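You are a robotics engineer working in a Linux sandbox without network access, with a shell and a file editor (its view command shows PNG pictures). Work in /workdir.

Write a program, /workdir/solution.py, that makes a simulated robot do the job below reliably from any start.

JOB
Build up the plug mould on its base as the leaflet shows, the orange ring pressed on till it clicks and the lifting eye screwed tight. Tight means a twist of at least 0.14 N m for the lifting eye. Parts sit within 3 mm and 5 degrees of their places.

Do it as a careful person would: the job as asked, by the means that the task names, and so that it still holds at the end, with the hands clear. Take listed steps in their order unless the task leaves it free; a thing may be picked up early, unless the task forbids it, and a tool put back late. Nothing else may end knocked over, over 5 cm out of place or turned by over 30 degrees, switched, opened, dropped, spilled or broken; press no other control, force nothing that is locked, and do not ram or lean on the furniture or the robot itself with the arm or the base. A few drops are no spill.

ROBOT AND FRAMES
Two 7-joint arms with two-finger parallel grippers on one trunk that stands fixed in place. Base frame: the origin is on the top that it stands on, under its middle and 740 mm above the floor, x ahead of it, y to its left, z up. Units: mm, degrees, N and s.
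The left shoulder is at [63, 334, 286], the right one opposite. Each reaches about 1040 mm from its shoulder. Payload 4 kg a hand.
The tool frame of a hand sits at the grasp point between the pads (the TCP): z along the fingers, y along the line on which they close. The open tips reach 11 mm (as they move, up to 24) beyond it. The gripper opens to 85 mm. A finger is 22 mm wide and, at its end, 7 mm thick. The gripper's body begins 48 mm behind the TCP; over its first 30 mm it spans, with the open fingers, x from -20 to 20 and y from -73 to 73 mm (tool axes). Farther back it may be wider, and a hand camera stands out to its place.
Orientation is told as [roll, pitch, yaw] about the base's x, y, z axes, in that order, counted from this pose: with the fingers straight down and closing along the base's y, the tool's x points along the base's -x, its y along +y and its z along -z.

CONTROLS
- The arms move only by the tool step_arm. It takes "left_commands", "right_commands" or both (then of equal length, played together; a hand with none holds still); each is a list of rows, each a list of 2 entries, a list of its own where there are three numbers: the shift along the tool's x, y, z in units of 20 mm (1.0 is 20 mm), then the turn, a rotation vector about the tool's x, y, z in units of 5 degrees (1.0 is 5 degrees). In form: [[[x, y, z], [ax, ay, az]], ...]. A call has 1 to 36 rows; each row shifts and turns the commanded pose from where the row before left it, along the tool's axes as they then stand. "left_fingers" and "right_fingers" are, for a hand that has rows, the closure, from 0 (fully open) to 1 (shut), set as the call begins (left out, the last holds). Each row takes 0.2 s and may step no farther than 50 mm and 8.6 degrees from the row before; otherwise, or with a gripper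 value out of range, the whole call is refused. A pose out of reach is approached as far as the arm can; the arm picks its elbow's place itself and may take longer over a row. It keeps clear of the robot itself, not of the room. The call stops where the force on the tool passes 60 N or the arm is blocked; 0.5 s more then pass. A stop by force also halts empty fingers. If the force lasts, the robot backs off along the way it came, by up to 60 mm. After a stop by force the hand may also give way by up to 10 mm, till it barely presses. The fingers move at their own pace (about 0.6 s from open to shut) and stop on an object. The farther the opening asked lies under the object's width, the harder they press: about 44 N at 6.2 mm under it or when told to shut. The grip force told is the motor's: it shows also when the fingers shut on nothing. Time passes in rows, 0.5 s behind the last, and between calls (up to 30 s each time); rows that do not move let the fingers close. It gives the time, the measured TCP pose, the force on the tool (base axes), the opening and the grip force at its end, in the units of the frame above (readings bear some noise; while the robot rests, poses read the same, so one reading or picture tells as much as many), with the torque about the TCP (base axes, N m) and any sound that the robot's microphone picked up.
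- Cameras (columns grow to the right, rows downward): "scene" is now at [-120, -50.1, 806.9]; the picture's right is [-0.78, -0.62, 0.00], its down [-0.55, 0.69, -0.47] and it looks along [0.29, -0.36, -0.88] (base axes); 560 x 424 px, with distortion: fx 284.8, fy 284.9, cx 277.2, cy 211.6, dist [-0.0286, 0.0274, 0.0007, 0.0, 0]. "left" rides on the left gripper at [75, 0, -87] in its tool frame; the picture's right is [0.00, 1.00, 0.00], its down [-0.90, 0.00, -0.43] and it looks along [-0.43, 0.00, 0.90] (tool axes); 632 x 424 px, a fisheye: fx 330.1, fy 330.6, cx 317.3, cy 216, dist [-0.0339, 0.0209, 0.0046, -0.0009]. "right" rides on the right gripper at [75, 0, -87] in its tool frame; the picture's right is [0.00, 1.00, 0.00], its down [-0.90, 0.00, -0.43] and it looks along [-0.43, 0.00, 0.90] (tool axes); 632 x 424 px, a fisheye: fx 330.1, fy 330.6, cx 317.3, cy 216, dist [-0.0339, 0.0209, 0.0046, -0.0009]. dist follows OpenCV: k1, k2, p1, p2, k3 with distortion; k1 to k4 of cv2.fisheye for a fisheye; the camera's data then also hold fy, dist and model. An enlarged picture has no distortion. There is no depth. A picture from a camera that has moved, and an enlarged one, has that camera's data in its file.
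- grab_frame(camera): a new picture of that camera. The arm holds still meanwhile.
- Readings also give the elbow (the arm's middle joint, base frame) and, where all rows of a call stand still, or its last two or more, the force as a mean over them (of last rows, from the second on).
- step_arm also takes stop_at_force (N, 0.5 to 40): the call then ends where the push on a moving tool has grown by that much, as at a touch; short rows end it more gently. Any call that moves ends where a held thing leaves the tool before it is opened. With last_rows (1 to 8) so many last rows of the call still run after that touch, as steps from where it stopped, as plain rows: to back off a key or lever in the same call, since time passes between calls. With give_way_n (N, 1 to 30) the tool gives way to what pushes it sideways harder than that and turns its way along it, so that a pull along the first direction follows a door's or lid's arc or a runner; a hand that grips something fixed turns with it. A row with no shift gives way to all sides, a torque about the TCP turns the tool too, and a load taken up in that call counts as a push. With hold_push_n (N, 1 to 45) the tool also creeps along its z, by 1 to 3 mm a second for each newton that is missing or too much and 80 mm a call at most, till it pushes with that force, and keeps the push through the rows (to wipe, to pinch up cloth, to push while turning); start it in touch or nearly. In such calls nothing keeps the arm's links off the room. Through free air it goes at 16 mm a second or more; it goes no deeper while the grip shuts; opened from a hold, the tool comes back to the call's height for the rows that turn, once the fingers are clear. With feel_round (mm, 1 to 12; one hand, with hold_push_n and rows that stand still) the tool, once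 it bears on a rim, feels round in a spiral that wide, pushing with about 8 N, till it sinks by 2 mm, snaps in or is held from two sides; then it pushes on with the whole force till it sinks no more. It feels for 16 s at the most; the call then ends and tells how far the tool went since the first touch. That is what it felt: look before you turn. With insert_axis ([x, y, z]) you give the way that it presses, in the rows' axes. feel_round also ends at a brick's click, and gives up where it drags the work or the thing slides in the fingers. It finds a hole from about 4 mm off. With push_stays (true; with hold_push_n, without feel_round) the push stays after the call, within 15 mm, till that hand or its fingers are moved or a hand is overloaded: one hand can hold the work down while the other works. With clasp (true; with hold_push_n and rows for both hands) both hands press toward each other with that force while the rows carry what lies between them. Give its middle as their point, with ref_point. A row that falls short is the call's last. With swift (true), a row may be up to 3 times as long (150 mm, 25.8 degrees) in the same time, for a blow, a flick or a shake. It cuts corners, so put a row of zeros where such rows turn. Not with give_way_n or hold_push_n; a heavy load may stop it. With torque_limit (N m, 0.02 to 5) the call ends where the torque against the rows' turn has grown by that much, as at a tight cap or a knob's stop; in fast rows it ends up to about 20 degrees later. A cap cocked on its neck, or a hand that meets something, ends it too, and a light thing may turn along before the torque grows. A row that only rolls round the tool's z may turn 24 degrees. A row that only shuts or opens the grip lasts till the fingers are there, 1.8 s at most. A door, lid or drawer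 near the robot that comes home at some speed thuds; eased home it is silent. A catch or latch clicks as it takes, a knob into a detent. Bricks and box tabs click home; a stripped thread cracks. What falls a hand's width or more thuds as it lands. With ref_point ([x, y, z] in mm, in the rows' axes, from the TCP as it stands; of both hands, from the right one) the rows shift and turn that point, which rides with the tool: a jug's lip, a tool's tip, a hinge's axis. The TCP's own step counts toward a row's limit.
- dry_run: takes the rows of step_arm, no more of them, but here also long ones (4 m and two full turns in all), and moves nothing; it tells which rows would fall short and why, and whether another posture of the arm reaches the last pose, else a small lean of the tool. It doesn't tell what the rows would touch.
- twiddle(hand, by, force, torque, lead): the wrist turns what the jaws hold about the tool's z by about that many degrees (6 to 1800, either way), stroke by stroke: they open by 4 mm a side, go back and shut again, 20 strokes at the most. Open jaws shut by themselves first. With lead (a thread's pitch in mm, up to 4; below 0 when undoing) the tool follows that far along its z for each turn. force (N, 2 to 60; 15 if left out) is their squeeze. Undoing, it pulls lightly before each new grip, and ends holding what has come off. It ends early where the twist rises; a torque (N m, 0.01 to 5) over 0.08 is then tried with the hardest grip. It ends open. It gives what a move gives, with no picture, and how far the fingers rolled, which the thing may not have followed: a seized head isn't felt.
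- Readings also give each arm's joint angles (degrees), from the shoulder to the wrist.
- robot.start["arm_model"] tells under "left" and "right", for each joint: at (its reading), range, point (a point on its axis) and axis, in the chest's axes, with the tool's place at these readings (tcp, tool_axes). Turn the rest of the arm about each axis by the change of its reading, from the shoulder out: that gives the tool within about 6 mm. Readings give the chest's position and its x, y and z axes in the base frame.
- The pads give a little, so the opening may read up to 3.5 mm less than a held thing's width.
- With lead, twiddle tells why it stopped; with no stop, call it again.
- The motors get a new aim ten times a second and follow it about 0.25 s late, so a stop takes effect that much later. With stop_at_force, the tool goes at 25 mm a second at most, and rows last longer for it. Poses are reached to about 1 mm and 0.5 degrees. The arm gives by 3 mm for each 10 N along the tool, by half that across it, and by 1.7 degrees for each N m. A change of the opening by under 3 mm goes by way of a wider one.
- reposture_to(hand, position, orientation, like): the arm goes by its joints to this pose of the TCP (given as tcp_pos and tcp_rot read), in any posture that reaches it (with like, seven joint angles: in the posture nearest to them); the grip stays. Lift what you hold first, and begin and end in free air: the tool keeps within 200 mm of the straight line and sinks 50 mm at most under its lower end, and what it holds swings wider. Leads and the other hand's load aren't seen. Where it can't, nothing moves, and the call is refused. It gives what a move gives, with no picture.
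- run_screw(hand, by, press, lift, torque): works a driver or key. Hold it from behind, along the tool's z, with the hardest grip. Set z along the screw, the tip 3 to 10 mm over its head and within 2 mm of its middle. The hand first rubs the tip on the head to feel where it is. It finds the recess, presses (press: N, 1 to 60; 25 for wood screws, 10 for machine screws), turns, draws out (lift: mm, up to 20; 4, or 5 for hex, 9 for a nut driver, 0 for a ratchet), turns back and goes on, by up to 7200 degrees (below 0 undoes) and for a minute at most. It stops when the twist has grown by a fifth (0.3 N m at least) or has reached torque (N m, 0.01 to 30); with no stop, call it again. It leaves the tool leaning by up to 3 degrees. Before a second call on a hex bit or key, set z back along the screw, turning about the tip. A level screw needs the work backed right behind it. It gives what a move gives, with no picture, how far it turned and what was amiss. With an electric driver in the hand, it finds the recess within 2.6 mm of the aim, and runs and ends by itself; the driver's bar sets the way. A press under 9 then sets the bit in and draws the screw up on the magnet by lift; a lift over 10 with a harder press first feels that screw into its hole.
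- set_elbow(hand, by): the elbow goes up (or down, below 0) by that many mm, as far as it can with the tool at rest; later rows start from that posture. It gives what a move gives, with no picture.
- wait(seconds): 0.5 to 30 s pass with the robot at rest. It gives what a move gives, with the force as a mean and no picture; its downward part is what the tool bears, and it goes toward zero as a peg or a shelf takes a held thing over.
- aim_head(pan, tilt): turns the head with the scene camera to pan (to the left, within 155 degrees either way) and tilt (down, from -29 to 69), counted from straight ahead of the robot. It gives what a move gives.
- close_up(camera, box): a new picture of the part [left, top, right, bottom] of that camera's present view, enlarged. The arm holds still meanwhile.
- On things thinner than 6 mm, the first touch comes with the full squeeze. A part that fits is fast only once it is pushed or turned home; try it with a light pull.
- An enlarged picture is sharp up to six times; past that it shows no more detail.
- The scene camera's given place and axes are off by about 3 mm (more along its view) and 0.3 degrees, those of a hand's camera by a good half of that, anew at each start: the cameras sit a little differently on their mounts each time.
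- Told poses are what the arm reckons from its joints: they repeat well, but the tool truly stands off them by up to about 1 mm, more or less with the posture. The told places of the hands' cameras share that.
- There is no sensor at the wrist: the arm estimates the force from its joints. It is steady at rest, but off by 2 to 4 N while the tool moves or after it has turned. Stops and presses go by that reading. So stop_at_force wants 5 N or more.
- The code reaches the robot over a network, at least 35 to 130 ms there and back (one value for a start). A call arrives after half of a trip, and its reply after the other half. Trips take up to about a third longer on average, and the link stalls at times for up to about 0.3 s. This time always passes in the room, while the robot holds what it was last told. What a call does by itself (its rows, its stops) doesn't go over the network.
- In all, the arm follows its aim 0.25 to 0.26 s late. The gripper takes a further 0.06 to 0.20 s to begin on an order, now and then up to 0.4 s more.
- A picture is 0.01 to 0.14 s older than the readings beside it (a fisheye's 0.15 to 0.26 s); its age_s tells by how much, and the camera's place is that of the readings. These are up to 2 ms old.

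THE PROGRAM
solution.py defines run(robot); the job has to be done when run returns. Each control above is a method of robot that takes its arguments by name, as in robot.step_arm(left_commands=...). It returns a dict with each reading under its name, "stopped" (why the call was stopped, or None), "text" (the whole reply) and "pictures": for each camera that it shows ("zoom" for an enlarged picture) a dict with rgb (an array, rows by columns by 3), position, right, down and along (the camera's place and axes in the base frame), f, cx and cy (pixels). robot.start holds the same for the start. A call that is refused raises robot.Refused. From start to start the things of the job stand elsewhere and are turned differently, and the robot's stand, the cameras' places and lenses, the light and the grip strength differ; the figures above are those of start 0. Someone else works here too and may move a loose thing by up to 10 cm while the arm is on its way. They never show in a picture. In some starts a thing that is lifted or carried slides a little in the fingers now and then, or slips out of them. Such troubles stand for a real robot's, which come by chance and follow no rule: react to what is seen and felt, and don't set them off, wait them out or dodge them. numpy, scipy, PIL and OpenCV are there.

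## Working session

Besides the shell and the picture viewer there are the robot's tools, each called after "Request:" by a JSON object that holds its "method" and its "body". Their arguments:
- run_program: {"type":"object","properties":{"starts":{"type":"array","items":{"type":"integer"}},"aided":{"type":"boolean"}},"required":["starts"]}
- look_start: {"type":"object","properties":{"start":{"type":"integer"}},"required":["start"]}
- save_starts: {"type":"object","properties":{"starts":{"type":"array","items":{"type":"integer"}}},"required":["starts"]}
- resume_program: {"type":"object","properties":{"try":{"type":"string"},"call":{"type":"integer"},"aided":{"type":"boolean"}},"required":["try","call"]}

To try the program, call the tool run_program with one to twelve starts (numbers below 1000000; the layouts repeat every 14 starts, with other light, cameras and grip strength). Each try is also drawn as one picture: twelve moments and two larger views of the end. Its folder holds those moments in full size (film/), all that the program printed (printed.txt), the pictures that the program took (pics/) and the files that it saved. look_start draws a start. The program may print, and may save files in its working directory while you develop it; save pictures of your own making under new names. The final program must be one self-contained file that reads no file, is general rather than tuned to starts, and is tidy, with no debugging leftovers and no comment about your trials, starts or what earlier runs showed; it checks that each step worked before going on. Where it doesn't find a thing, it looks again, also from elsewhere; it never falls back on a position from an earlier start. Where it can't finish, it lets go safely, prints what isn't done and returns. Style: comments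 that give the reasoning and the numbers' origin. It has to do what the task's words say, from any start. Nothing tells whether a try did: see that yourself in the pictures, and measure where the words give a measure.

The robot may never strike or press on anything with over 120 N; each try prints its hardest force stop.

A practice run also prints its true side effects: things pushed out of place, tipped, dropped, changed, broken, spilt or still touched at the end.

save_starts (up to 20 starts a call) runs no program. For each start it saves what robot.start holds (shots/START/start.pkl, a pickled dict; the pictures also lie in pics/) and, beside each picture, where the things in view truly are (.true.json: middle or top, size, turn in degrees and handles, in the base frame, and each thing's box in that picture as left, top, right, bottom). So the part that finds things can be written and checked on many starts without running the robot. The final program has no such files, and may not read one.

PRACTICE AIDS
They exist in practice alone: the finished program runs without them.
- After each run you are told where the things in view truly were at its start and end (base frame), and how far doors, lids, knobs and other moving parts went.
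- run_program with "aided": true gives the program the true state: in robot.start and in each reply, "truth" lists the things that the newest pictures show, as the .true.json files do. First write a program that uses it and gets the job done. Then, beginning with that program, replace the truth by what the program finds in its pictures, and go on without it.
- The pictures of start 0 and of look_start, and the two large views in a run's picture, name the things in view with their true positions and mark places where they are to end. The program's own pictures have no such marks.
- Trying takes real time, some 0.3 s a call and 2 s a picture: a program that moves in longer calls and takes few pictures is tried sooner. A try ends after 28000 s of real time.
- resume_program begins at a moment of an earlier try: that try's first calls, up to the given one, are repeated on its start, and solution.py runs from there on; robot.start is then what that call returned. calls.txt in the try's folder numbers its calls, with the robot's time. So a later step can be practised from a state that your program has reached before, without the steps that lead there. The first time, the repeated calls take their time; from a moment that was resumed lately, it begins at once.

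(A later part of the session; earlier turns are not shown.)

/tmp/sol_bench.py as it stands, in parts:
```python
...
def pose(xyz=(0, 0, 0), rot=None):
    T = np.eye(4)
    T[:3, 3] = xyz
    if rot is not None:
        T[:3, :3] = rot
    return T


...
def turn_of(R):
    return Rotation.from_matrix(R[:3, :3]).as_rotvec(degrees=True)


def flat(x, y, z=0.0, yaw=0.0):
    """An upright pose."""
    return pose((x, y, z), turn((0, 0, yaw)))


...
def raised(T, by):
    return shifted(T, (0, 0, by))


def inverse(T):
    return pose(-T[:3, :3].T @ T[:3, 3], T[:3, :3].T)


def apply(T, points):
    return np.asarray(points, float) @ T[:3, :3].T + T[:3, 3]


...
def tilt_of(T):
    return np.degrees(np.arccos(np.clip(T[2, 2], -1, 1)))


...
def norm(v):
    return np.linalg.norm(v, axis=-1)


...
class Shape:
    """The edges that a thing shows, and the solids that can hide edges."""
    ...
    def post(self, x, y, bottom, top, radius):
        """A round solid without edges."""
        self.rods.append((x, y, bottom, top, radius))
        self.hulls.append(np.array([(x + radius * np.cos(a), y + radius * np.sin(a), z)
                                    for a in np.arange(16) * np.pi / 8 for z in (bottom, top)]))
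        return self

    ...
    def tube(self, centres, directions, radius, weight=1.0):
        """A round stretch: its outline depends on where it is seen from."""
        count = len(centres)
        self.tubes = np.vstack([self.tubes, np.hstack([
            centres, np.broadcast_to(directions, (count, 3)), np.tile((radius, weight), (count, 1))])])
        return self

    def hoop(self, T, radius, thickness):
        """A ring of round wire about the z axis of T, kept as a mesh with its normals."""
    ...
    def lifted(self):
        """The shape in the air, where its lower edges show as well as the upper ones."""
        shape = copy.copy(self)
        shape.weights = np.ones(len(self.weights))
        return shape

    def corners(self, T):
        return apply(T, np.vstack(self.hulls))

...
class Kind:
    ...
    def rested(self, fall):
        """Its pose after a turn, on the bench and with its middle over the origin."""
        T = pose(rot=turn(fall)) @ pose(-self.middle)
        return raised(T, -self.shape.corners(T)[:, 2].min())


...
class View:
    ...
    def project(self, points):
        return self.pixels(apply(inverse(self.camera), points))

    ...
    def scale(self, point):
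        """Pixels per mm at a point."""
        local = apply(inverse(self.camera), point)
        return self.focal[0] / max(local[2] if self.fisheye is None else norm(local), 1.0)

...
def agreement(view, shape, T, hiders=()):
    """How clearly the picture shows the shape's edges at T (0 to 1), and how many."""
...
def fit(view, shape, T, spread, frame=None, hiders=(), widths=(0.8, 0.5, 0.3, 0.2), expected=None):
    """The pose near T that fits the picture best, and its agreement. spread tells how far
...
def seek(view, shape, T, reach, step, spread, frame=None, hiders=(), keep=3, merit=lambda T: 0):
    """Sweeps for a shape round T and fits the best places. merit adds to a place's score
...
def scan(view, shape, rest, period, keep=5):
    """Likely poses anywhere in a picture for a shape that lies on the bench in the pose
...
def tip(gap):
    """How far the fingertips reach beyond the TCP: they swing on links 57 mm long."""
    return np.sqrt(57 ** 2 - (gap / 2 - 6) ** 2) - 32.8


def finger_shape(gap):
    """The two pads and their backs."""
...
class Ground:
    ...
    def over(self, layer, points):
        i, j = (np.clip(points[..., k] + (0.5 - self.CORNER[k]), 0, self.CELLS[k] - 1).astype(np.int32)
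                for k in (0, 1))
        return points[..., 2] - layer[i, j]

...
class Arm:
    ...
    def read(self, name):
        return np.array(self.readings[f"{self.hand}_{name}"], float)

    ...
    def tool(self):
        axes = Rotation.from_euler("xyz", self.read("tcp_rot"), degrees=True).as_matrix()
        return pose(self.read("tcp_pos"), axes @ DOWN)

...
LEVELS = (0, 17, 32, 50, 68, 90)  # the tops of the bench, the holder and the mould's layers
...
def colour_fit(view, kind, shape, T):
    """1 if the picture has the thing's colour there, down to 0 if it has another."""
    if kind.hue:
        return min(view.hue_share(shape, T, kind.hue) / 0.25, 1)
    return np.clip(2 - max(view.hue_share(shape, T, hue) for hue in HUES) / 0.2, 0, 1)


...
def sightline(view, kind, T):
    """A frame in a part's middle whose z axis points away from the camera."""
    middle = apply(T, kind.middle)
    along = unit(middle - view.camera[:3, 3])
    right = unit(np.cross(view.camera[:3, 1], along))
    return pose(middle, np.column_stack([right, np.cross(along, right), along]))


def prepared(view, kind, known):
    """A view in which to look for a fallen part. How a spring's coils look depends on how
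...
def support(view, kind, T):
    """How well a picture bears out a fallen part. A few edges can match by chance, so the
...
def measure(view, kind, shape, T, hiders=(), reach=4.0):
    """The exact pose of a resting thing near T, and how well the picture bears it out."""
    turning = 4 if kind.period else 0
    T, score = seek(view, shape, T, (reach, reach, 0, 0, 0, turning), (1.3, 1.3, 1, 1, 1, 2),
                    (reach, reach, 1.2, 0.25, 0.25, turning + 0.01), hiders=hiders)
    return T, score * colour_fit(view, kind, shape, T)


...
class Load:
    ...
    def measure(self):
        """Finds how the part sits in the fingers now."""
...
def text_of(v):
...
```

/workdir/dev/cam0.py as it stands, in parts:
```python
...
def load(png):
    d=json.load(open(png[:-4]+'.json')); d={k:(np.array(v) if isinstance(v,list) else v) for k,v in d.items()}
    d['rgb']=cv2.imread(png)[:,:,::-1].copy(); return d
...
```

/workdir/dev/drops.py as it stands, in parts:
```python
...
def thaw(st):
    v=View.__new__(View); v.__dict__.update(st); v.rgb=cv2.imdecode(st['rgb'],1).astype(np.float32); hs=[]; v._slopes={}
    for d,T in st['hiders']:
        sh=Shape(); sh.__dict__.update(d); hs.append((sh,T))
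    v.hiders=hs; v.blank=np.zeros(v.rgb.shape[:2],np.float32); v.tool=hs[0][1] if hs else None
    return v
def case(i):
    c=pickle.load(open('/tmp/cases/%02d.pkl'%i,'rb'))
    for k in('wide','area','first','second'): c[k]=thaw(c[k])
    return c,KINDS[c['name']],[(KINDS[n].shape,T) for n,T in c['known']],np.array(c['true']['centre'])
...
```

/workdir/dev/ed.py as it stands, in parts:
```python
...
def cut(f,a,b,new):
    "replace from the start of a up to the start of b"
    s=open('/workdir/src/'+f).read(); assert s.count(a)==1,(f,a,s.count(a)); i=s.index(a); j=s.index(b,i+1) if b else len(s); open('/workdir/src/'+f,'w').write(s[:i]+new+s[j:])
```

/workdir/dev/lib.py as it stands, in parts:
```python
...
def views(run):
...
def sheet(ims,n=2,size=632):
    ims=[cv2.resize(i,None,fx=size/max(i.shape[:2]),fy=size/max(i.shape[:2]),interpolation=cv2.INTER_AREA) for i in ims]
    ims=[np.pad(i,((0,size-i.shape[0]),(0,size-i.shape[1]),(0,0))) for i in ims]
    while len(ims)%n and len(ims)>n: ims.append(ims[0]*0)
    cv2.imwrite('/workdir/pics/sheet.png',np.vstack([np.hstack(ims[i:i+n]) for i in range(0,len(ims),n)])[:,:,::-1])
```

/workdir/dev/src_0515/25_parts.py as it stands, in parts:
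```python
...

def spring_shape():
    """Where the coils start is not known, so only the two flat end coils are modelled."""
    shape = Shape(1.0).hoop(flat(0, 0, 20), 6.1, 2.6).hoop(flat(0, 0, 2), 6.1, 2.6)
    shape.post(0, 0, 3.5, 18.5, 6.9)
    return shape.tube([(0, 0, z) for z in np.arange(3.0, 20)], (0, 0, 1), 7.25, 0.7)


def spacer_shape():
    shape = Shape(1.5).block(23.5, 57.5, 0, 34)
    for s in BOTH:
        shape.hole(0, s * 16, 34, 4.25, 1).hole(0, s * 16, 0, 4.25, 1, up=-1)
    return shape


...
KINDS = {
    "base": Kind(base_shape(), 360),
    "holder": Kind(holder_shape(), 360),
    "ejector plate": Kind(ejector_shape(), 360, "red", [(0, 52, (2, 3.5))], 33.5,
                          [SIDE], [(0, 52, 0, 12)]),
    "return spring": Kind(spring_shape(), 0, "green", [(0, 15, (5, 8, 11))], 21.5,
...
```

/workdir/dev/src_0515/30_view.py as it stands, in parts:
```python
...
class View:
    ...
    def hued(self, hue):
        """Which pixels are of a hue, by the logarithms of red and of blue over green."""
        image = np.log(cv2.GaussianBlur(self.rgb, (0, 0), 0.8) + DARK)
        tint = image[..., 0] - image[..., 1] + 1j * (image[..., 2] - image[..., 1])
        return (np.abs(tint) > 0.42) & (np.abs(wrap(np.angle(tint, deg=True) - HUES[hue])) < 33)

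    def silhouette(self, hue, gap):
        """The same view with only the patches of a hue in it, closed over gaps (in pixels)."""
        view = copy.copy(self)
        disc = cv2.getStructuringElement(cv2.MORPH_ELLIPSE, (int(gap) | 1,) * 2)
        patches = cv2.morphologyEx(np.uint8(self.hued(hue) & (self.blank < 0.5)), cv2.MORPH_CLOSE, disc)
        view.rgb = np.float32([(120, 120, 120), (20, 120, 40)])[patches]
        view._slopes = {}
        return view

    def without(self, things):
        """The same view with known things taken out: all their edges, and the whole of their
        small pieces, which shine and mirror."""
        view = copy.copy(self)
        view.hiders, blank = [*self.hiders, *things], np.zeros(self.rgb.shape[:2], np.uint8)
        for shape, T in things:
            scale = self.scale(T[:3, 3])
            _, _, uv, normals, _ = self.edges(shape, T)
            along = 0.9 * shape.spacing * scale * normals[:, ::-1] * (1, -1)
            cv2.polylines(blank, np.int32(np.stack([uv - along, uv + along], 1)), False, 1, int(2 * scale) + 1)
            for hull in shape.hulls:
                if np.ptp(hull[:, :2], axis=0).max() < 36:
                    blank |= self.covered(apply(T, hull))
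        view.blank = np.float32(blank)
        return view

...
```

View /workdir/pics/sheet.png

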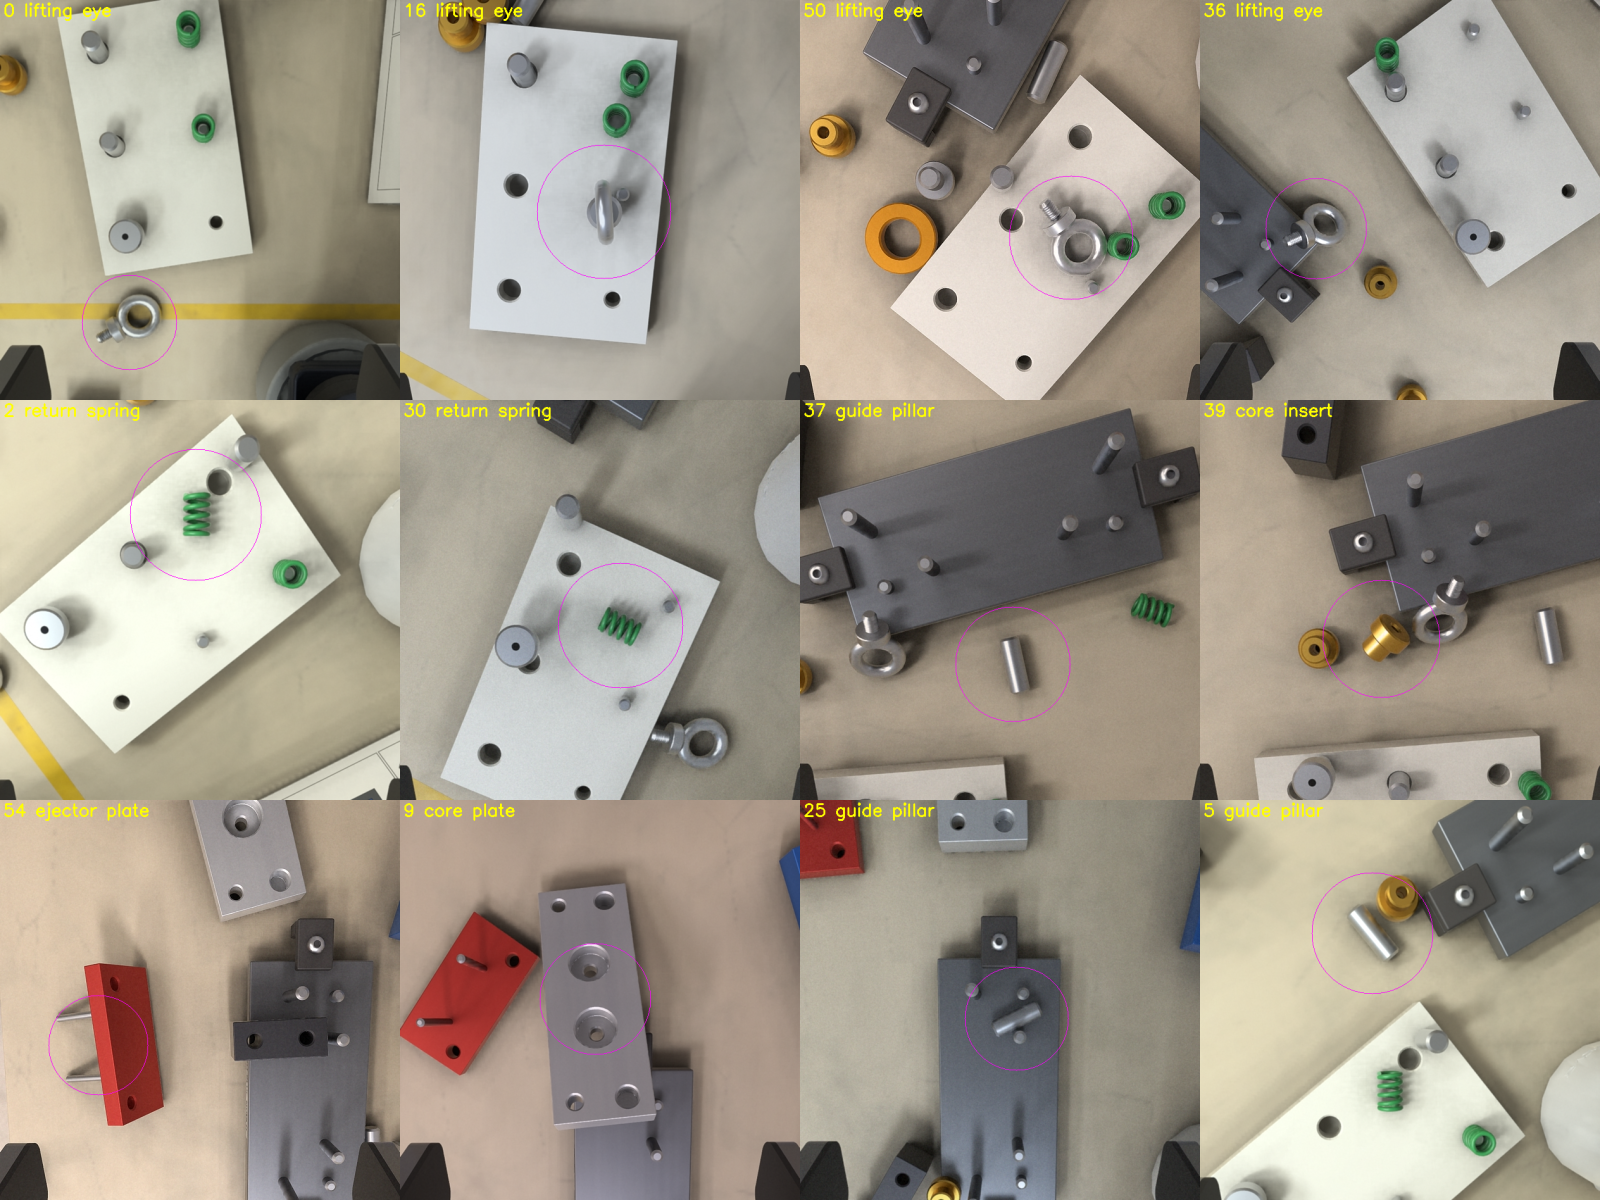

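```bash
cd /workdir; sort -n /tmp/tumble_out.txt | tail -29; cat > /tmp/t.py <<'EOF'
exec(open('/workdir/dev/drops.py').read())
ims=[]
for i in map(int,sys.argv[1:]):
    c,kind,hid,mid=case(i); v=prepared(c['area'],kind,hid); shape=kind.shape.lifted()
    t=c['true']['tilt']; fall=min([(0,0,0),*kind.falls],key=lambda f:abs(norm(np.array(f,float))-t))
    rest=kind.rested(fall); rest=raised(rest,mid[2]-apply(rest,kind.middle)[2])
    best=[]
    for a in range(0,360,10):
        T=flat(*mid[:2],0,a)@rest
        T,_=fit(v,shape,T,(4,4,2,12,12,12),sightline(v,kind,T),widths=(2,1.2,.7,.4)); best.append((support(v,kind,T),a,T))
    s,a,T=max(best,key=lambda b:b[0])
    lvl=min(LEVELS,key=lambda l:abs(l-shape.corners(T)[:,2].min()))
    S=scan(v,shape,raised(kind.rested(fall),lvl),360,10)
    print(i,c['name'],'best %.2f'%s,a,agreement(v,shape,T),colour_fit(v,kind,shape,T),text_of(apply(T,kind.middle)-mid),'scan',[(round(norm(apply(x,kind.middle)-mid)),round(norm(turn_of(inverse(x)@T)))) for x in S])
    im=over(v,[(shape,T)]); im[v.blank>0.5]//=2; u=v.project(mid).astype(int); r=int(45*v.scale(mid)); ims.append(np.pad(im,((r,r),(r,r),(0,0)))[u[1]:u[1]+2*r,u[0]:u[0]+2*r])
sheet(ims,4,400)
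EOF
ulimit -v 1800000; python3 /tmp/t.py 0 16 50 36 2 30 37 39 54 9 25 5
```

```text
41 spacer block t0 z51  | r0 0.79 t4 dz-1; bad [0.59 0.59] 13s
42 cavity plate t5 z18  | r0 0.89 t5 dz0; bad [0.52 0.41] 11s
43 ejector plate t0 z32  | r0 0.86 t0 dz0; bad [0.41 0.41] 8s
44 sprue bush t180 z17  | r0 0.81 t180 dz-3; bad [0.47 0.42] 12s
45 guide pillar t0 z35  | r1 0.74 t2 dz-0; bad [0.86 0.71] 7s
46 core insert t0 z11  | r0 0.85 t161 dz-3; bad [0.75 0.51] 13s
47 guide pillar t90 z6  | r0 0.58 t97 dz4; bad [0.46 0.46] 7s
48 locating ring t0 z6  | r0 0.96 t1 dz3; bad [0.43 0.43] 9s
49 return spring t0 z29  | r0 0.71 t12 dz-17; bad [0.47 0.26] 4s
50 lifting eye t101 z26  | bad [0.28 0.26] 10s
51 return spring t0 z29  | r0 0.43 t11 dz32; bad [0.33 0.3 ] 5s
52 spacer block t0 z33  | r0 0.78 t7 dz-2; bad [0.72 0.59] 13s
53 core plate t0 z9  | r0 0.70 t179 dz0; bad [0.52 0.49] 11s
54 ejector plate t115 z15  | bad [0.3  0.26] 7s
55 core insert t0 z11  | r0 0.92 t165 dz-5; bad [0.7  0.64] 10s
56 locating ring t15 z11  | r0 0.92 t3 dz-2; bad [0.57 0.51] 10s
57 spacer block t0 z17  | r0 0.84 t4 dz-1; bad [0.75 0.75] 9s
58 sprue bush t76 z26  | r0 0.62 t77 dz-2; bad [0.54 0.51] 12s
59 guide pillar t0 z35  | r0 0.74 t3 dz-13; bad [0.56 0.55] 5s
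60 lifting eye t101 z26  | bad [0.51 0.46] 8s
61 guide pillar t90 z6  | r2 0.53 t84 dz35; bad [0.55 0.53] 5s
62 return spring t90 z7 OUT | bad [] 1s
63 cavity plate t0 z11  | r0 0.95 t0 dz0; bad [0.53 0.39] 10s
64 core plate t2 z26  | r0 0.87 t179 dz0; bad [0.53 0.52] 7s
65 core insert t0 z11  | r0 0.88 t1 dz0; bad [0.7  0.69] 13s
66 return spring t90 z7  | r3 0.28 t94 dz14; bad [0.32 0.3 ] 7s
67 guide pillar t0 z35  | r0 0.75 t4 dz-10; bad [0.49 0.47] 6s
68 sprue bush t0 z35  | r0 0.86 t1 dz-7; bad [0.42 0.35] 11s
69 locating ring t0 z6  | r0 0.97 t2 dz0; bad [0.56 0.52] 7s
0 lifting eye best 0.62 290 (np.float64(0.6216373712679679), np.float64(275.9676245007279)) 1.0 [1.06 0.42 -3.16] scan [(17, 158), (6, 38), (15, 125), (7, 51), (78, 94), (68, 107), (80, 155), (146, 133), (179, 112), (130, 38)]
16 lifting eye best 0.72 130 (np.float64(0.7183509842636723), np.float64(186.0)) 1.0 [-0.30 0.16 -3.08] scan [(40, 13), (67, 167), (45, 174), (55, 167), (40, 174), (41, 174), (69, 6), (40, 6), (88, 84), (63, 174)]
50 lifting eye best 0.49 250 (np.float64(0.48524415067908205), np.float64(264.7758973867925)) 1.0 [0.20 -0.71 -4.71] scan [(80, 101), (14, 127), (22, 28), (94, 84), (91, 19), (28, 19), (27, 100), (127, 147), (136, 65), (5, 19)]
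36 lifting eye best 0.48 300 (np.float64(0.4761532238492804), np.float64(273.5900044118547)) 1.0 [1.21 -0.03 -2.25] scan [(10, 22), (15, 103), (13, 57), (46, 35), (58, 177), (129, 67), (138, 158), (177, 178), (153, 28), (155, 50)]
2 return spring best 0.36 330 (np.float64(0.36180312523998537), np.float64(133.8)) 1 [-0.93 -0.73 -2.96] scan [(1, 5), (15, 87), (15, 87), (20, 5), (20, 168)]
30 return spring best 0.30 0 (np.float64(0.30062943304183565), np.float64(167.8)) 1 [-0.40 -0.18 -0.64] scan [(5, 85), (4, 95), (4, 78), (15, 95), (6, 94), (17, 94), (21, 7), (21, 175)]
37 guide pillar best 0.66 210 (np.float64(0.6613024656871952), np.float64(144.3699934219088)) 1.0 [1.68 -2.72 1.61] scan [(7, 177), (154, 164), (120, 170), (52, 76), (70, 176), (92, 176), (159, 164), (100, 83), (72, 116), (71, 96)]
39 core insert best 0.72 150 (np.float64(0.7165440266410323), np.float64(234.84847766278625)) 1 [-0.31 -1.31 -1.99] scan [(64, 109), (6, 87), (11, 101), (5, 109), (62, 117), (121, 50), (103, 161), (114, 132), (110, 35), (109, 21)]
54 ejector plate best 0.23 280 (np.float64(0.22701286990139966), np.float64(271.6860911366229)) 1 [-0.99 0.96 -0.62] scan [(39, 83), (38, 93), (61, 97), (61, 87), (78, 87), (76, 92), (49, 88), (45, 83), (86, 97), (86, 97)]
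9 core plate best 0.42 100 (np.float64(0.41640000876057603), np.float64(543.6207747705319)) 1.0 [1.98 -1.85 -3.18] scan [(14, 12), (47, 24), (46, 27), (48, 161), (39, 104), (39, 71), (85, 32), (70, 72), (59, 128), (86, 47)]
25 guide pillar best 0.49 210 (np.float64(0.49248266331474505), np.float64(113.55051813411987)) 1.0 [0.43 -0.41 -1.29] scan [(1, 180), (66, 113), (45, 153), (146, 120), (162, 113), (109, 80), (53, 47), (17, 180), (55, 153), (48, 153)]
5 guide pillar best 0.58 0 (np.float64(0.581444563597769), np.float64(145.63809630917325)) 1.0 [-0.15 0.12 0.45] scan [(4, 10), (4, 3), (79, 10), (149, 143), (92, 76), (56, 83), (134, 16), (61, 23), (32, 70), (72, 10)]
```

View /workdir/pics/sheet.png

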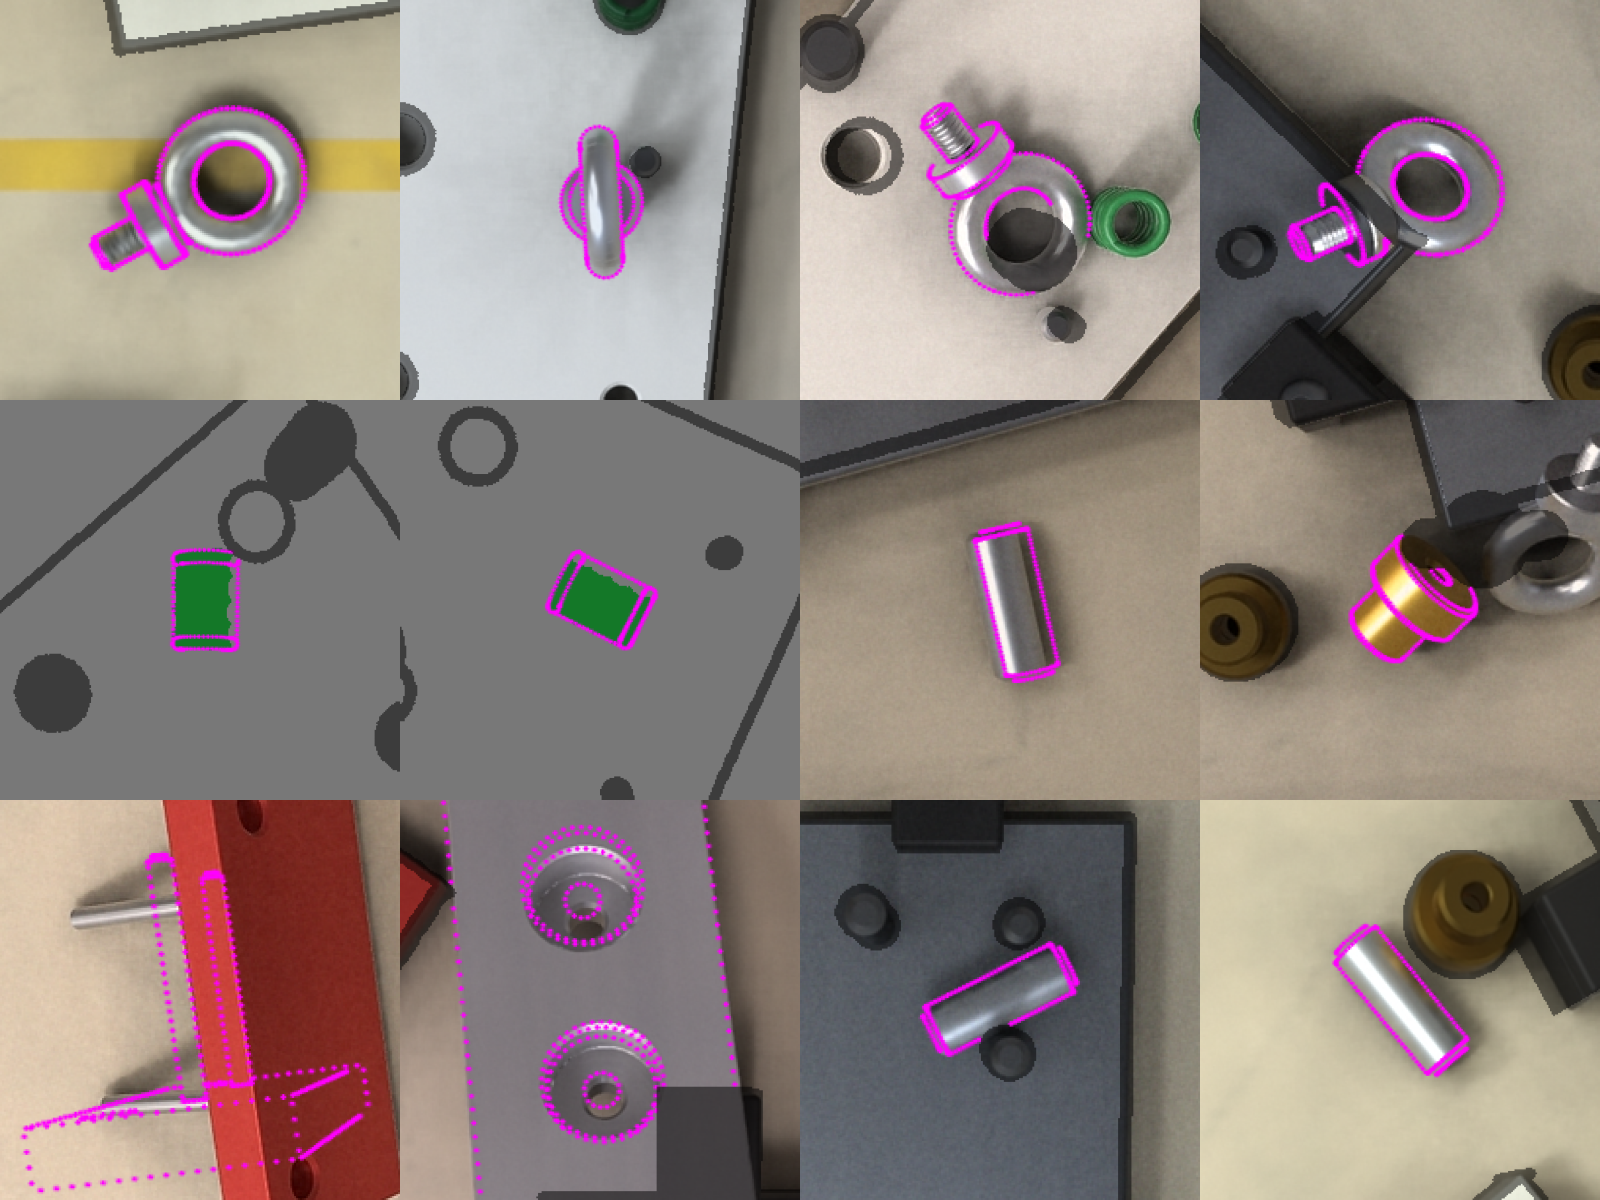

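```bash
cd /workdir; for f in $(grep -l "left the tool" runs/*/log.txt); do echo $f; grep -B12 "left the tool" $f | grep -E "PLAN|left the tool" | cut -c1-220; done; ls runs | wc -l; sort -n /tmp/tumble_out.txt | tail -19
```

```text
runs/023_start3/log.txt
#399   ! step_arm left stopped in row 2 (left hand): the held thing left the tool; the commanded pose is now the measured one
runs/025_start17/log.txt
#151 PLAN core insert to base <-22.0 0.0 58.0 yaw 15.0 tilt 0.0> left cost 0.09 width 16 tilt 8 z 38.0 yaw 0>105
#162   ! step_arm left stopped in row 7 (left hand): the held thing left the tool; the commanded pose is now the measured one
runs/025_start18/log.txt
#236 PLAN core insert to base <22.0 0.0 58.0 yaw 135.0 tilt 0.0> left cost 0.52 width 16 tilt -16 z 38.8 yaw -135>-135
#245   ! step_arm left stopped in row 2 (left hand): the held thing left the tool; the commanded pose is now the measured one
#249 PLAN core insert to base <22.0 0.0 58.0 yaw 75.0 tilt 0.0> right cost 0.67 width 16 tilt -16 z 38.8 yaw 165>165
#260 PLAN core insert to base <22.0 0.0 58.0 yaw -45.0 tilt 0.0> left cost 0.73 width 16 tilt 30 z 38.9 yaw 45>45
#271   ! step_arm left stopped in row 2 (left hand): the held thing left the tool; the commanded pose is now the measured one
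#273 PLAN core insert to base <22.0 0.0 58.0 yaw -60.0 tilt 0.0> right cost 1.31 width 16 tilt 23 z 39.0 yaw 30>30
#283   ! step_arm right stopped in row 2 (right hand): the held thing left the tool; the commanded pose is now the measured one
runs/025_start20/log.txt
#207 PLAN core insert to base <22.0 0.0 58.0 yaw 0.0 tilt 0.0> right cost 0.05 width 16 tilt 8 z 38.0 yaw 120>135
#215   ! step_arm right stopped in row 2 (right hand): the held thing left the tool; the commanded pose is now the measured one
#217 PLAN core insert to base <22.0 0.0 58.0 yaw 105.0 tilt 0.0> right cost 0.43 width 16 tilt 23 z 39.0 yaw 120>-120
#228 PLAN core insert to base <22.0 0.0 58.0 yaw 0.0 tilt 0.0> left cost 0.73 width 16 tilt 30 z 38.9 yaw 135>135
#237   ! step_arm left stopped in row 2 (left hand): the held thing left the tool; the commanded pose is now the measured one
runs/025_start21/log.txt
#19 PLAN ejector plate to base <0.0 0.0 16.0 yaw 0.0 tilt 0.0> right cost 2.48 width 52 tilt 30 z 25.3 yaw -76>-90
#29   ! step_arm right stopped in row 28 (right hand): the held thing left the tool; the commanded pose is now the measured one
runs/027_start0/log.txt
#192 PLAN sprue bush to base <0.0 0.0 68.0 yaw -30.0 tilt 0.0> left cost 0.24 width 22 tilt 16 z 49.6 yaw -6>60
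#212 PLAN ejector plate to base <0.0 0.0 16.0 yaw 0.0 tilt 0.0> right cost 2.04 width 52 tilt -23 z 25.2 yaw 55>90
#221   ! step_arm right stopped in row 5 (right hand): the held thing left the tool; the commanded pose is now the measured one
runs/027_start8/log.txt
#156 PLAN return spring to base <-38.0 13.0 28.0 yaw 135.0 tilt 0.0> left cost 0.88 width 15 tilt -16 z 31.3 yaw -115>-135
#175 PLAN core insert to base <-22.0 0.0 58.0 yaw 60.0 tilt 0.0> left cost 0.07 width 16 tilt 0 z 36.7 yaw -0>150
#185   ! step_arm left stopped in row 10 (left hand): the held thing left the tool; the commanded pose is now the measured one
59
67 guide pillar t0 z35  | r0 0.75 t4 dz-10; bad [0.49 0.47] 6s
68 sprue bush t0 z35  | r0 0.86 t1 dz-7; bad [0.42 0.35] 11s
69 locating ring t0 z6  | r0 0.97 t2 dz0; bad [0.56 0.52] 7s
70 guide pillar t0 z35  | r0 0.78 t0 dz-9; bad [0.53 0.41] 8s
71 return spring t0 z29  | r0 0.96 t2 dz-6; bad [0.28 0.13] 7s
72 core insert t108 z10  | r0 0.67 t108 dz-3; bad [0.54 0.47] 22s
73 lifting eye t0 z33  | r15 0.09 t121 dz-24; bad [0.27 0.24] 15s
74 spacer block t0 z17  | r0 0.86 t2 dz0; bad [0.67 0.65] 20s
75 ejector plate t0 z32  | r0 0.87 t0 dz-1; bad [0.44 0.4 ] 14s
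76 cavity plate t180 z11  | r0 0.89 t180 dz0; bad [0.42 0.41] 18s
77 lifting eye t101 z8  | r0 0.56 t103 dz-2; bad [0.51 0.44] 17s
78 return spring t0 z29  | r0 0.96 t12 dz-18; bad [0.8  0.26] 7s
79 core insert t0 z11  | r0 0.93 t178 dz-3; bad [0.71 0.58] 20s
80 locating ring t0 z6  | r0 0.95 t1 dz4; bad [0.87 0.47] 16s
81 spacer block t90 z12  | r0 0.76 t84 dz-1; bad [0.61 0.53] 16s
82 guide pillar t90 z6  | r3 0.44 t89 dz16; bad [0.52 0.5 ] 8s
83 return spring t90 z25  | r1 0.28 t79 dz32; bad [0.29 0.28] 6s
84 guide pillar t90 z6  | bad [0.54 0.52] 7s
85 sprue bush t65 z26  | r0 0.68 t64 dz-2; bad [0.55 0.32] 13s
```

```bash
cd /workdir; cat > /tmp/e.py <<'EOF'
exec(open('/workdir/dev/ed.py').read())
cut('src/25_parts.py','def spring_shape','def spacer_shape','''def spring_shape():
    """Where the coils start is not known, so only the outline round them all is modelled."""
    shape = Shape(1.0).hoop(flat(0, 0, 20.3), 6.1, 2.6).hoop(flat(0, 0, 1.7), 6.1, 2.6)
    shape.post(0, 0, 1.7, 20.3, 7.2).post(0, 0, 0.2, 21.8, 6.2)
    return shape.tube([(0, 0, z) for z in np.arange(3.0, 20)], (0, 0, 1), 7.3, 0.7)


''')
cut('src/30_view.py','    def silhouette','    def without','''    def silhouette(self, hue, gap):
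        """The same view with only the patches of a hue in it, closed over gaps (in pixels)."""
        disc = cv2.getStructuringElement(cv2.MORPH_ELLIPSE, (int(gap) | 1,) * 2)
        patches = cv2.morphologyEx(np.uint8(self.hued(hue) & (self.blank < 0.5)), cv2.MORPH_CLOSE, disc)
        for outline in cv2.findContours(patches, cv2.RETR_EXTERNAL, cv2.CHAIN_APPROX_SIMPLE)[0]:
            cv2.fillConvexPoly(patches, cv2.convexHull(outline), 1)
        view = copy.copy(self)
        view.rgb, view._slopes = np.float32([(120, 120, 120), (20, 120, 40)])[patches], {}
        return view

''')
EOF
cat dev/ed.py; python3 /tmp/e.py; python3 build.py
cat > dev/t_spring.py <<'EOF'
exec(open('/workdir/dev/drops.py').read())
import re
ims=[]; kind=KINDS['return spring']; sh=kind.shape
for s in map(int,sys.argv[1:]):
    with open('/workdir/runs/025_start%d/views.pkl'%s,'rb') as f:
        while True:
            try: n,name,st,Ts=pickle.load(f)
            except EOFError: break
            if 'spring' not in name: continue
            v=thaw(st); T0=Ts[-1]; mid=apply(T0,kind.middle)
            tr=v.truth['things'] if isinstance(v.truth,dict) else v.truth
            t=min((t for t in tr if t['name']=='return spring'),key=lambda t:norm(t['centre']-mid)); c=np.array(t['centre'])
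            w=v.silhouette('green',6*v.scale(mid))
            if name.startswith('held'):
                pads=v.tool@pose((0,0,tip(15)-6))
                T,sc=seek(w,sh,T0,(4,0,4,0,9,0),(1,1,1,1,1.5,1),(2,.25,2,.25,4.5,.25),pads,[(finger_shape(12),v.tool)],3)
            else: T,sc=measure(w,kind,sh,T0,(),5)
            ax=sightline(v,kind,T)[:3,:3]
            print(s,n,name[:5],'%.2f'%sc,'old',text_of((apply(Ts[0],kind.middle)-c)@ax),'prior',text_of((mid-c)@ax),'new',text_of((apply(T,kind.middle)-c)@ax),'tilt %.1f %.1f'%(tilt_of(T),tilt_of(T0)),t['tilt'])
            if len(ims)<16:
                im=over(v,[(sh,T)]); im[w.rgb[...,0]<50]+=np.uint8([0,0,40]); ims.append(im)
sheet(ims,4,400)
EOF
ulimit -v 1800000; python3 dev/t_spring.py 14 15 16 19 20 22
```

```text
def sub(f,a,b,n=1):
    s=open('/workdir/src/'+f).read(); assert s.count(a)>=1,(f,a); assert n==0 or s.count(a)==n,(f,a,s.count(a)); open('/workdir/src/'+f,'w').write(s.replace(a,b))
def cut(f,a,b,new):
    "replace from the start of a up to the start of b"
    s=open('/workdir/src/'+f).read(); assert s.count(a)==1,(f,a,s.count(a)); i=s.index(a); j=s.index(b,i+1) if b else len(s); open('/workdir/src/'+f,'w').write(s[:i]+new+s[j:])
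2117 lines
14 46 seen  0.89 old [0.05 -0.25 0.44] prior [0.05 -0.25 0.44] new [0.15 -0.01 1.55] tilt 0.4 0.1 0
14 53 held  0.78 old [-0.48 0.67 -0.90] prior [-0.49 0.45 0.09] new [-0.43 1.76 0.00] tilt 9.7 0.4 0
14 57 held  0.61 old [-0.59 0.27 -0.45] prior [-0.59 0.03 0.04] new [-0.48 0.02 -1.76] tilt 1.4 0.3 0
14 61 place 0.79 old [-0.06 0.45 -2.77] prior [-0.06 0.45 -2.77] new [-0.06 0.83 -0.01] tilt 0.3 0.3 0
14 67 seen  0.54 old [-0.48 0.48 0.98] prior [-0.48 0.48 0.98] new [-0.43 0.62 3.69] tilt 0.2 0.1 0
14 74 held  0.33 old [-0.33 0.98 2.83] prior [-0.55 0.54 1.55] new [0.04 1.87 -3.04] tilt 7.4 0.2 1
14 78 held  0.17 old [-0.54 -0.28 1.69] prior [-0.60 0.29 1.19] new [-0.22 0.19 1.02] tilt 2.3 0.4 1
14 79 held  0.16 old [-0.13 1.29 8.79] prior [-0.60 0.29 1.18] new [-0.03 0.08 -1.00] tilt 0.9 0.4 1
14 83 place 0.41 old [-0.62 0.18 1.79] prior [-0.62 0.18 1.79] new [-0.51 0.75 9.45] tilt 0.9 0.9 0
15 49 seen  0.52 old [-0.61 0.28 -0.27] prior [-0.61 0.28 -0.27] new [-0.54 0.50 3.03] tilt 0.2 0.1 0
15 57 held  0.24 old [0.16 0.15 2.42] prior [-0.08 0.12 -0.16] new [-0.03 1.00 -5.13] tilt 3.8 0.2 1
15 61 held  0.29 old [0.23 0.28 1.80] prior [-0.05 0.24 -0.72] new [-0.30 0.98 -2.98] tilt 0.7 0.2 1
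15 65 place 0.54 old [0.17 0.65 0.16] prior [0.17 0.65 0.16] new [-0.10 0.48 7.89] tilt 0.3 0.1 0
15 71 seen  0.53 old [-0.44 -0.31 0.68] prior [-0.44 -0.31 0.68] new [-0.48 -0.36 1.60] tilt 0.2 0.1 0
15 78 held  0.31 old [0.22 0.80 2.08] prior [0.03 0.35 1.41] new [0.52 1.54 -3.42] tilt 3.0 0.1 0
15 88 seen  0.55 old [0.33 0.21 1.60] prior [0.33 0.21 1.60] new [0.16 0.18 2.03] tilt 0.2 0.1 0
15 95 held  0.29 old [-0.42 0.56 0.96] prior [-0.60 0.21 1.28] new [-0.91 0.46 -1.43] tilt 2.4 0.1 1
15 99 held  0.13 old [0.78 0.57 1.74] prior [0.78 0.20 1.40] new [-0.16 1.64 -2.21] tilt 6.0 0.1 1
15 103 place 0.53 old [0.36 0.32 -0.06] prior [0.36 0.32 -0.06] new [0.35 0.50 4.13] tilt 0.6 0.6 0
16 64 seen  0.53 old [0.58 -1.26 1.19] prior [0.58 -1.26 1.19] new [0.59 -0.28 3.26] tilt 0.2 0.1 0
16 72 held  0.23 old [0.64 0.28 2.69] prior [0.37 -1.43 1.09] new [0.30 -0.85 5.56] tilt 0.3 0.4 1
16 76 held  0.24 old [0.31 0.20 2.64] prior [0.05 -1.50 1.35] new [-0.43 0.67 -1.45] tilt 0.3 0.4 1
16 80 place 0.44 old [0.07 -0.07 0.83] prior [0.07 -0.07 0.83] new [-0.27 -0.56 5.68] tilt 0.3 0.3 0
16 86 seen  0.55 old [-0.41 -1.52 0.68] prior [-0.41 -1.52 0.68] new [-0.39 -0.57 0.94] tilt 0.2 0.0 0
16 93 held  0.30 old [0.11 0.35 0.34] prior [-0.06 -2.03 -0.60] new [-0.59 0.22 -2.70] tilt 3.8 0.1 1
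16 97 held  0.14 old [0.51 -0.16 -0.76] prior [0.49 -2.13 0.30] new [-0.26 1.07 -1.64] tilt 4.1 0.0 1
16 101 place 0.48 old [0.37 0.33 -1.06] prior [0.37 0.33 -1.06] new [0.40 0.45 2.42] tilt 0.4 0.1 0
19 42 seen  0.91 old [0.29 -0.09 0.38] prior [0.29 -0.09 0.38] new [0.36 0.14 1.68] tilt 0.4 0.0 0
19 49 held  0.88 old [0.19 0.36 -1.08] prior [0.16 0.72 -0.34] new [0.16 1.65 0.98] tilt 8.9 0.3 2
19 53 held  0.64 old [-0.13 0.05 -0.72] prior [-0.17 0.25 0.21] new [0.04 0.18 -0.41] tilt 2.1 0.2 1
19 57 place 0.79 old [0.40 0.56 -2.20] prior [0.40 0.56 -2.20] new [0.37 0.83 1.18] tilt 0.2 0.2 0
19 62 seen  0.55 old [-0.00 -0.23 0.11] prior [-0.00 -0.23 0.11] new [0.01 -0.07 2.30] tilt 0.1 0.1 0
19 71 held  0.33 old [0.49 -0.07 1.56] prior [0.22 -0.42 0.04] new [0.43 1.19 -6.31] tilt 6.2 0.2 0
19 81 seen  0.65 old [-0.43 -0.13 1.41] prior [-0.43 -0.13 1.41] new [-0.49 -0.03 2.47] tilt 0.4 0.2 0
19 88 held  0.51 old [-0.44 -2.12 4.41] prior [-0.40 -0.55 1.45] new [-0.21 -2.26 6.40] tilt 8.8 0.2 0
19 92 held  0.31 old [0.77 -0.03 2.70] prior [0.33 0.78 1.60] new [0.42 0.09 -6.20] tilt 7.8 0.3 0
19 96 place 0.71 old [0.42 0.59 -2.22] prior [0.42 0.59 -2.22] new [0.28 0.62 1.35] tilt 0.6 0.3 0
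20 43 seen  0.55 old [0.20 -0.94 3.75] prior [0.20 -0.94 3.75] new [-0.04 -0.85 3.03] tilt 0.1 0.1 0
20 50 held  0.27 old [-0.49 -0.57 4.04] prior [-0.59 -1.15 1.83] new [-1.13 -1.03 -1.17] tilt 10.0 0.2 0
20 51 held  0.28 old [0.63 0.00 10.46] prior [0.41 -1.14 1.83] new [-0.22 -1.13 -0.40] tilt 10.3 0.2 0
20 55 held  0.23 old [-0.45 -0.68 2.76] prior [-0.45 -1.19 1.61] new [-0.56 -1.13 3.07] tilt 9.5 0.5 1
20 56 held  0.43 old [-0.43 -0.66 3.21] prior [-0.47 -1.19 1.60] new [0.95 -0.70 -2.01] tilt 6.0 0.5 1
20 60 place 0.68 old [-0.12 0.12 0.74] prior [-0.12 0.12 0.74] new [-0.04 0.28 4.50] tilt 0.6 0.3 0
20 68 seen  0.60 old [0.33 -0.48 1.41] prior [0.33 -0.48 1.41] new [0.26 -0.21 2.74] tilt 0.3 0.1 0
20 75 held  0.51 old [0.26 -0.04 -0.01] prior [0.16 -0.43 1.42] new [0.02 -0.80 3.15] tilt 0.9 0.3 0
20 79 held  0.37 old [0.01 0.66 2.47] prior [0.16 0.34 1.92] new [-0.79 -0.07 -6.62] tilt 7.8 0.3 0
20 83 place 0.60 old [-0.14 -0.69 -1.44] prior [-0.14 -0.69 -1.44] new [-0.15 -0.62 2.19] tilt 0.8 0.5 0Traceback (most recent call last):
  File "/tmp/e.py", line 2, in <module>
    cut('src/25_parts.py','def spring_shape','def spacer_shape','''def spring_shape():
    ~~~^^^^^^^^^^^^^^^^^^^^^^^^^^^^^^^^^^^^^^^^^^^^^^^^^^^^^^^^^^^^^^^^^^^^^^^^^^^^^^^
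        """Where the coils start is not known, so only the outline round them all is modelled."""
        ^^^^^^^^^^^^^^^^^^^^^^^^^^^^^^^^^^^^^^^^^^^^^^^^^^^^^^^^^^^^^^^^^^^^^^^^^^^^^^^^^^^^^^^^^
    ...<4 lines>...
    
    
    ''')
    ^^^^
  File "<string>", line 5, in cut
FileNotFoundError: [Errno 2] No such file or directory: '/workdir/src/src/25_parts.py'
```

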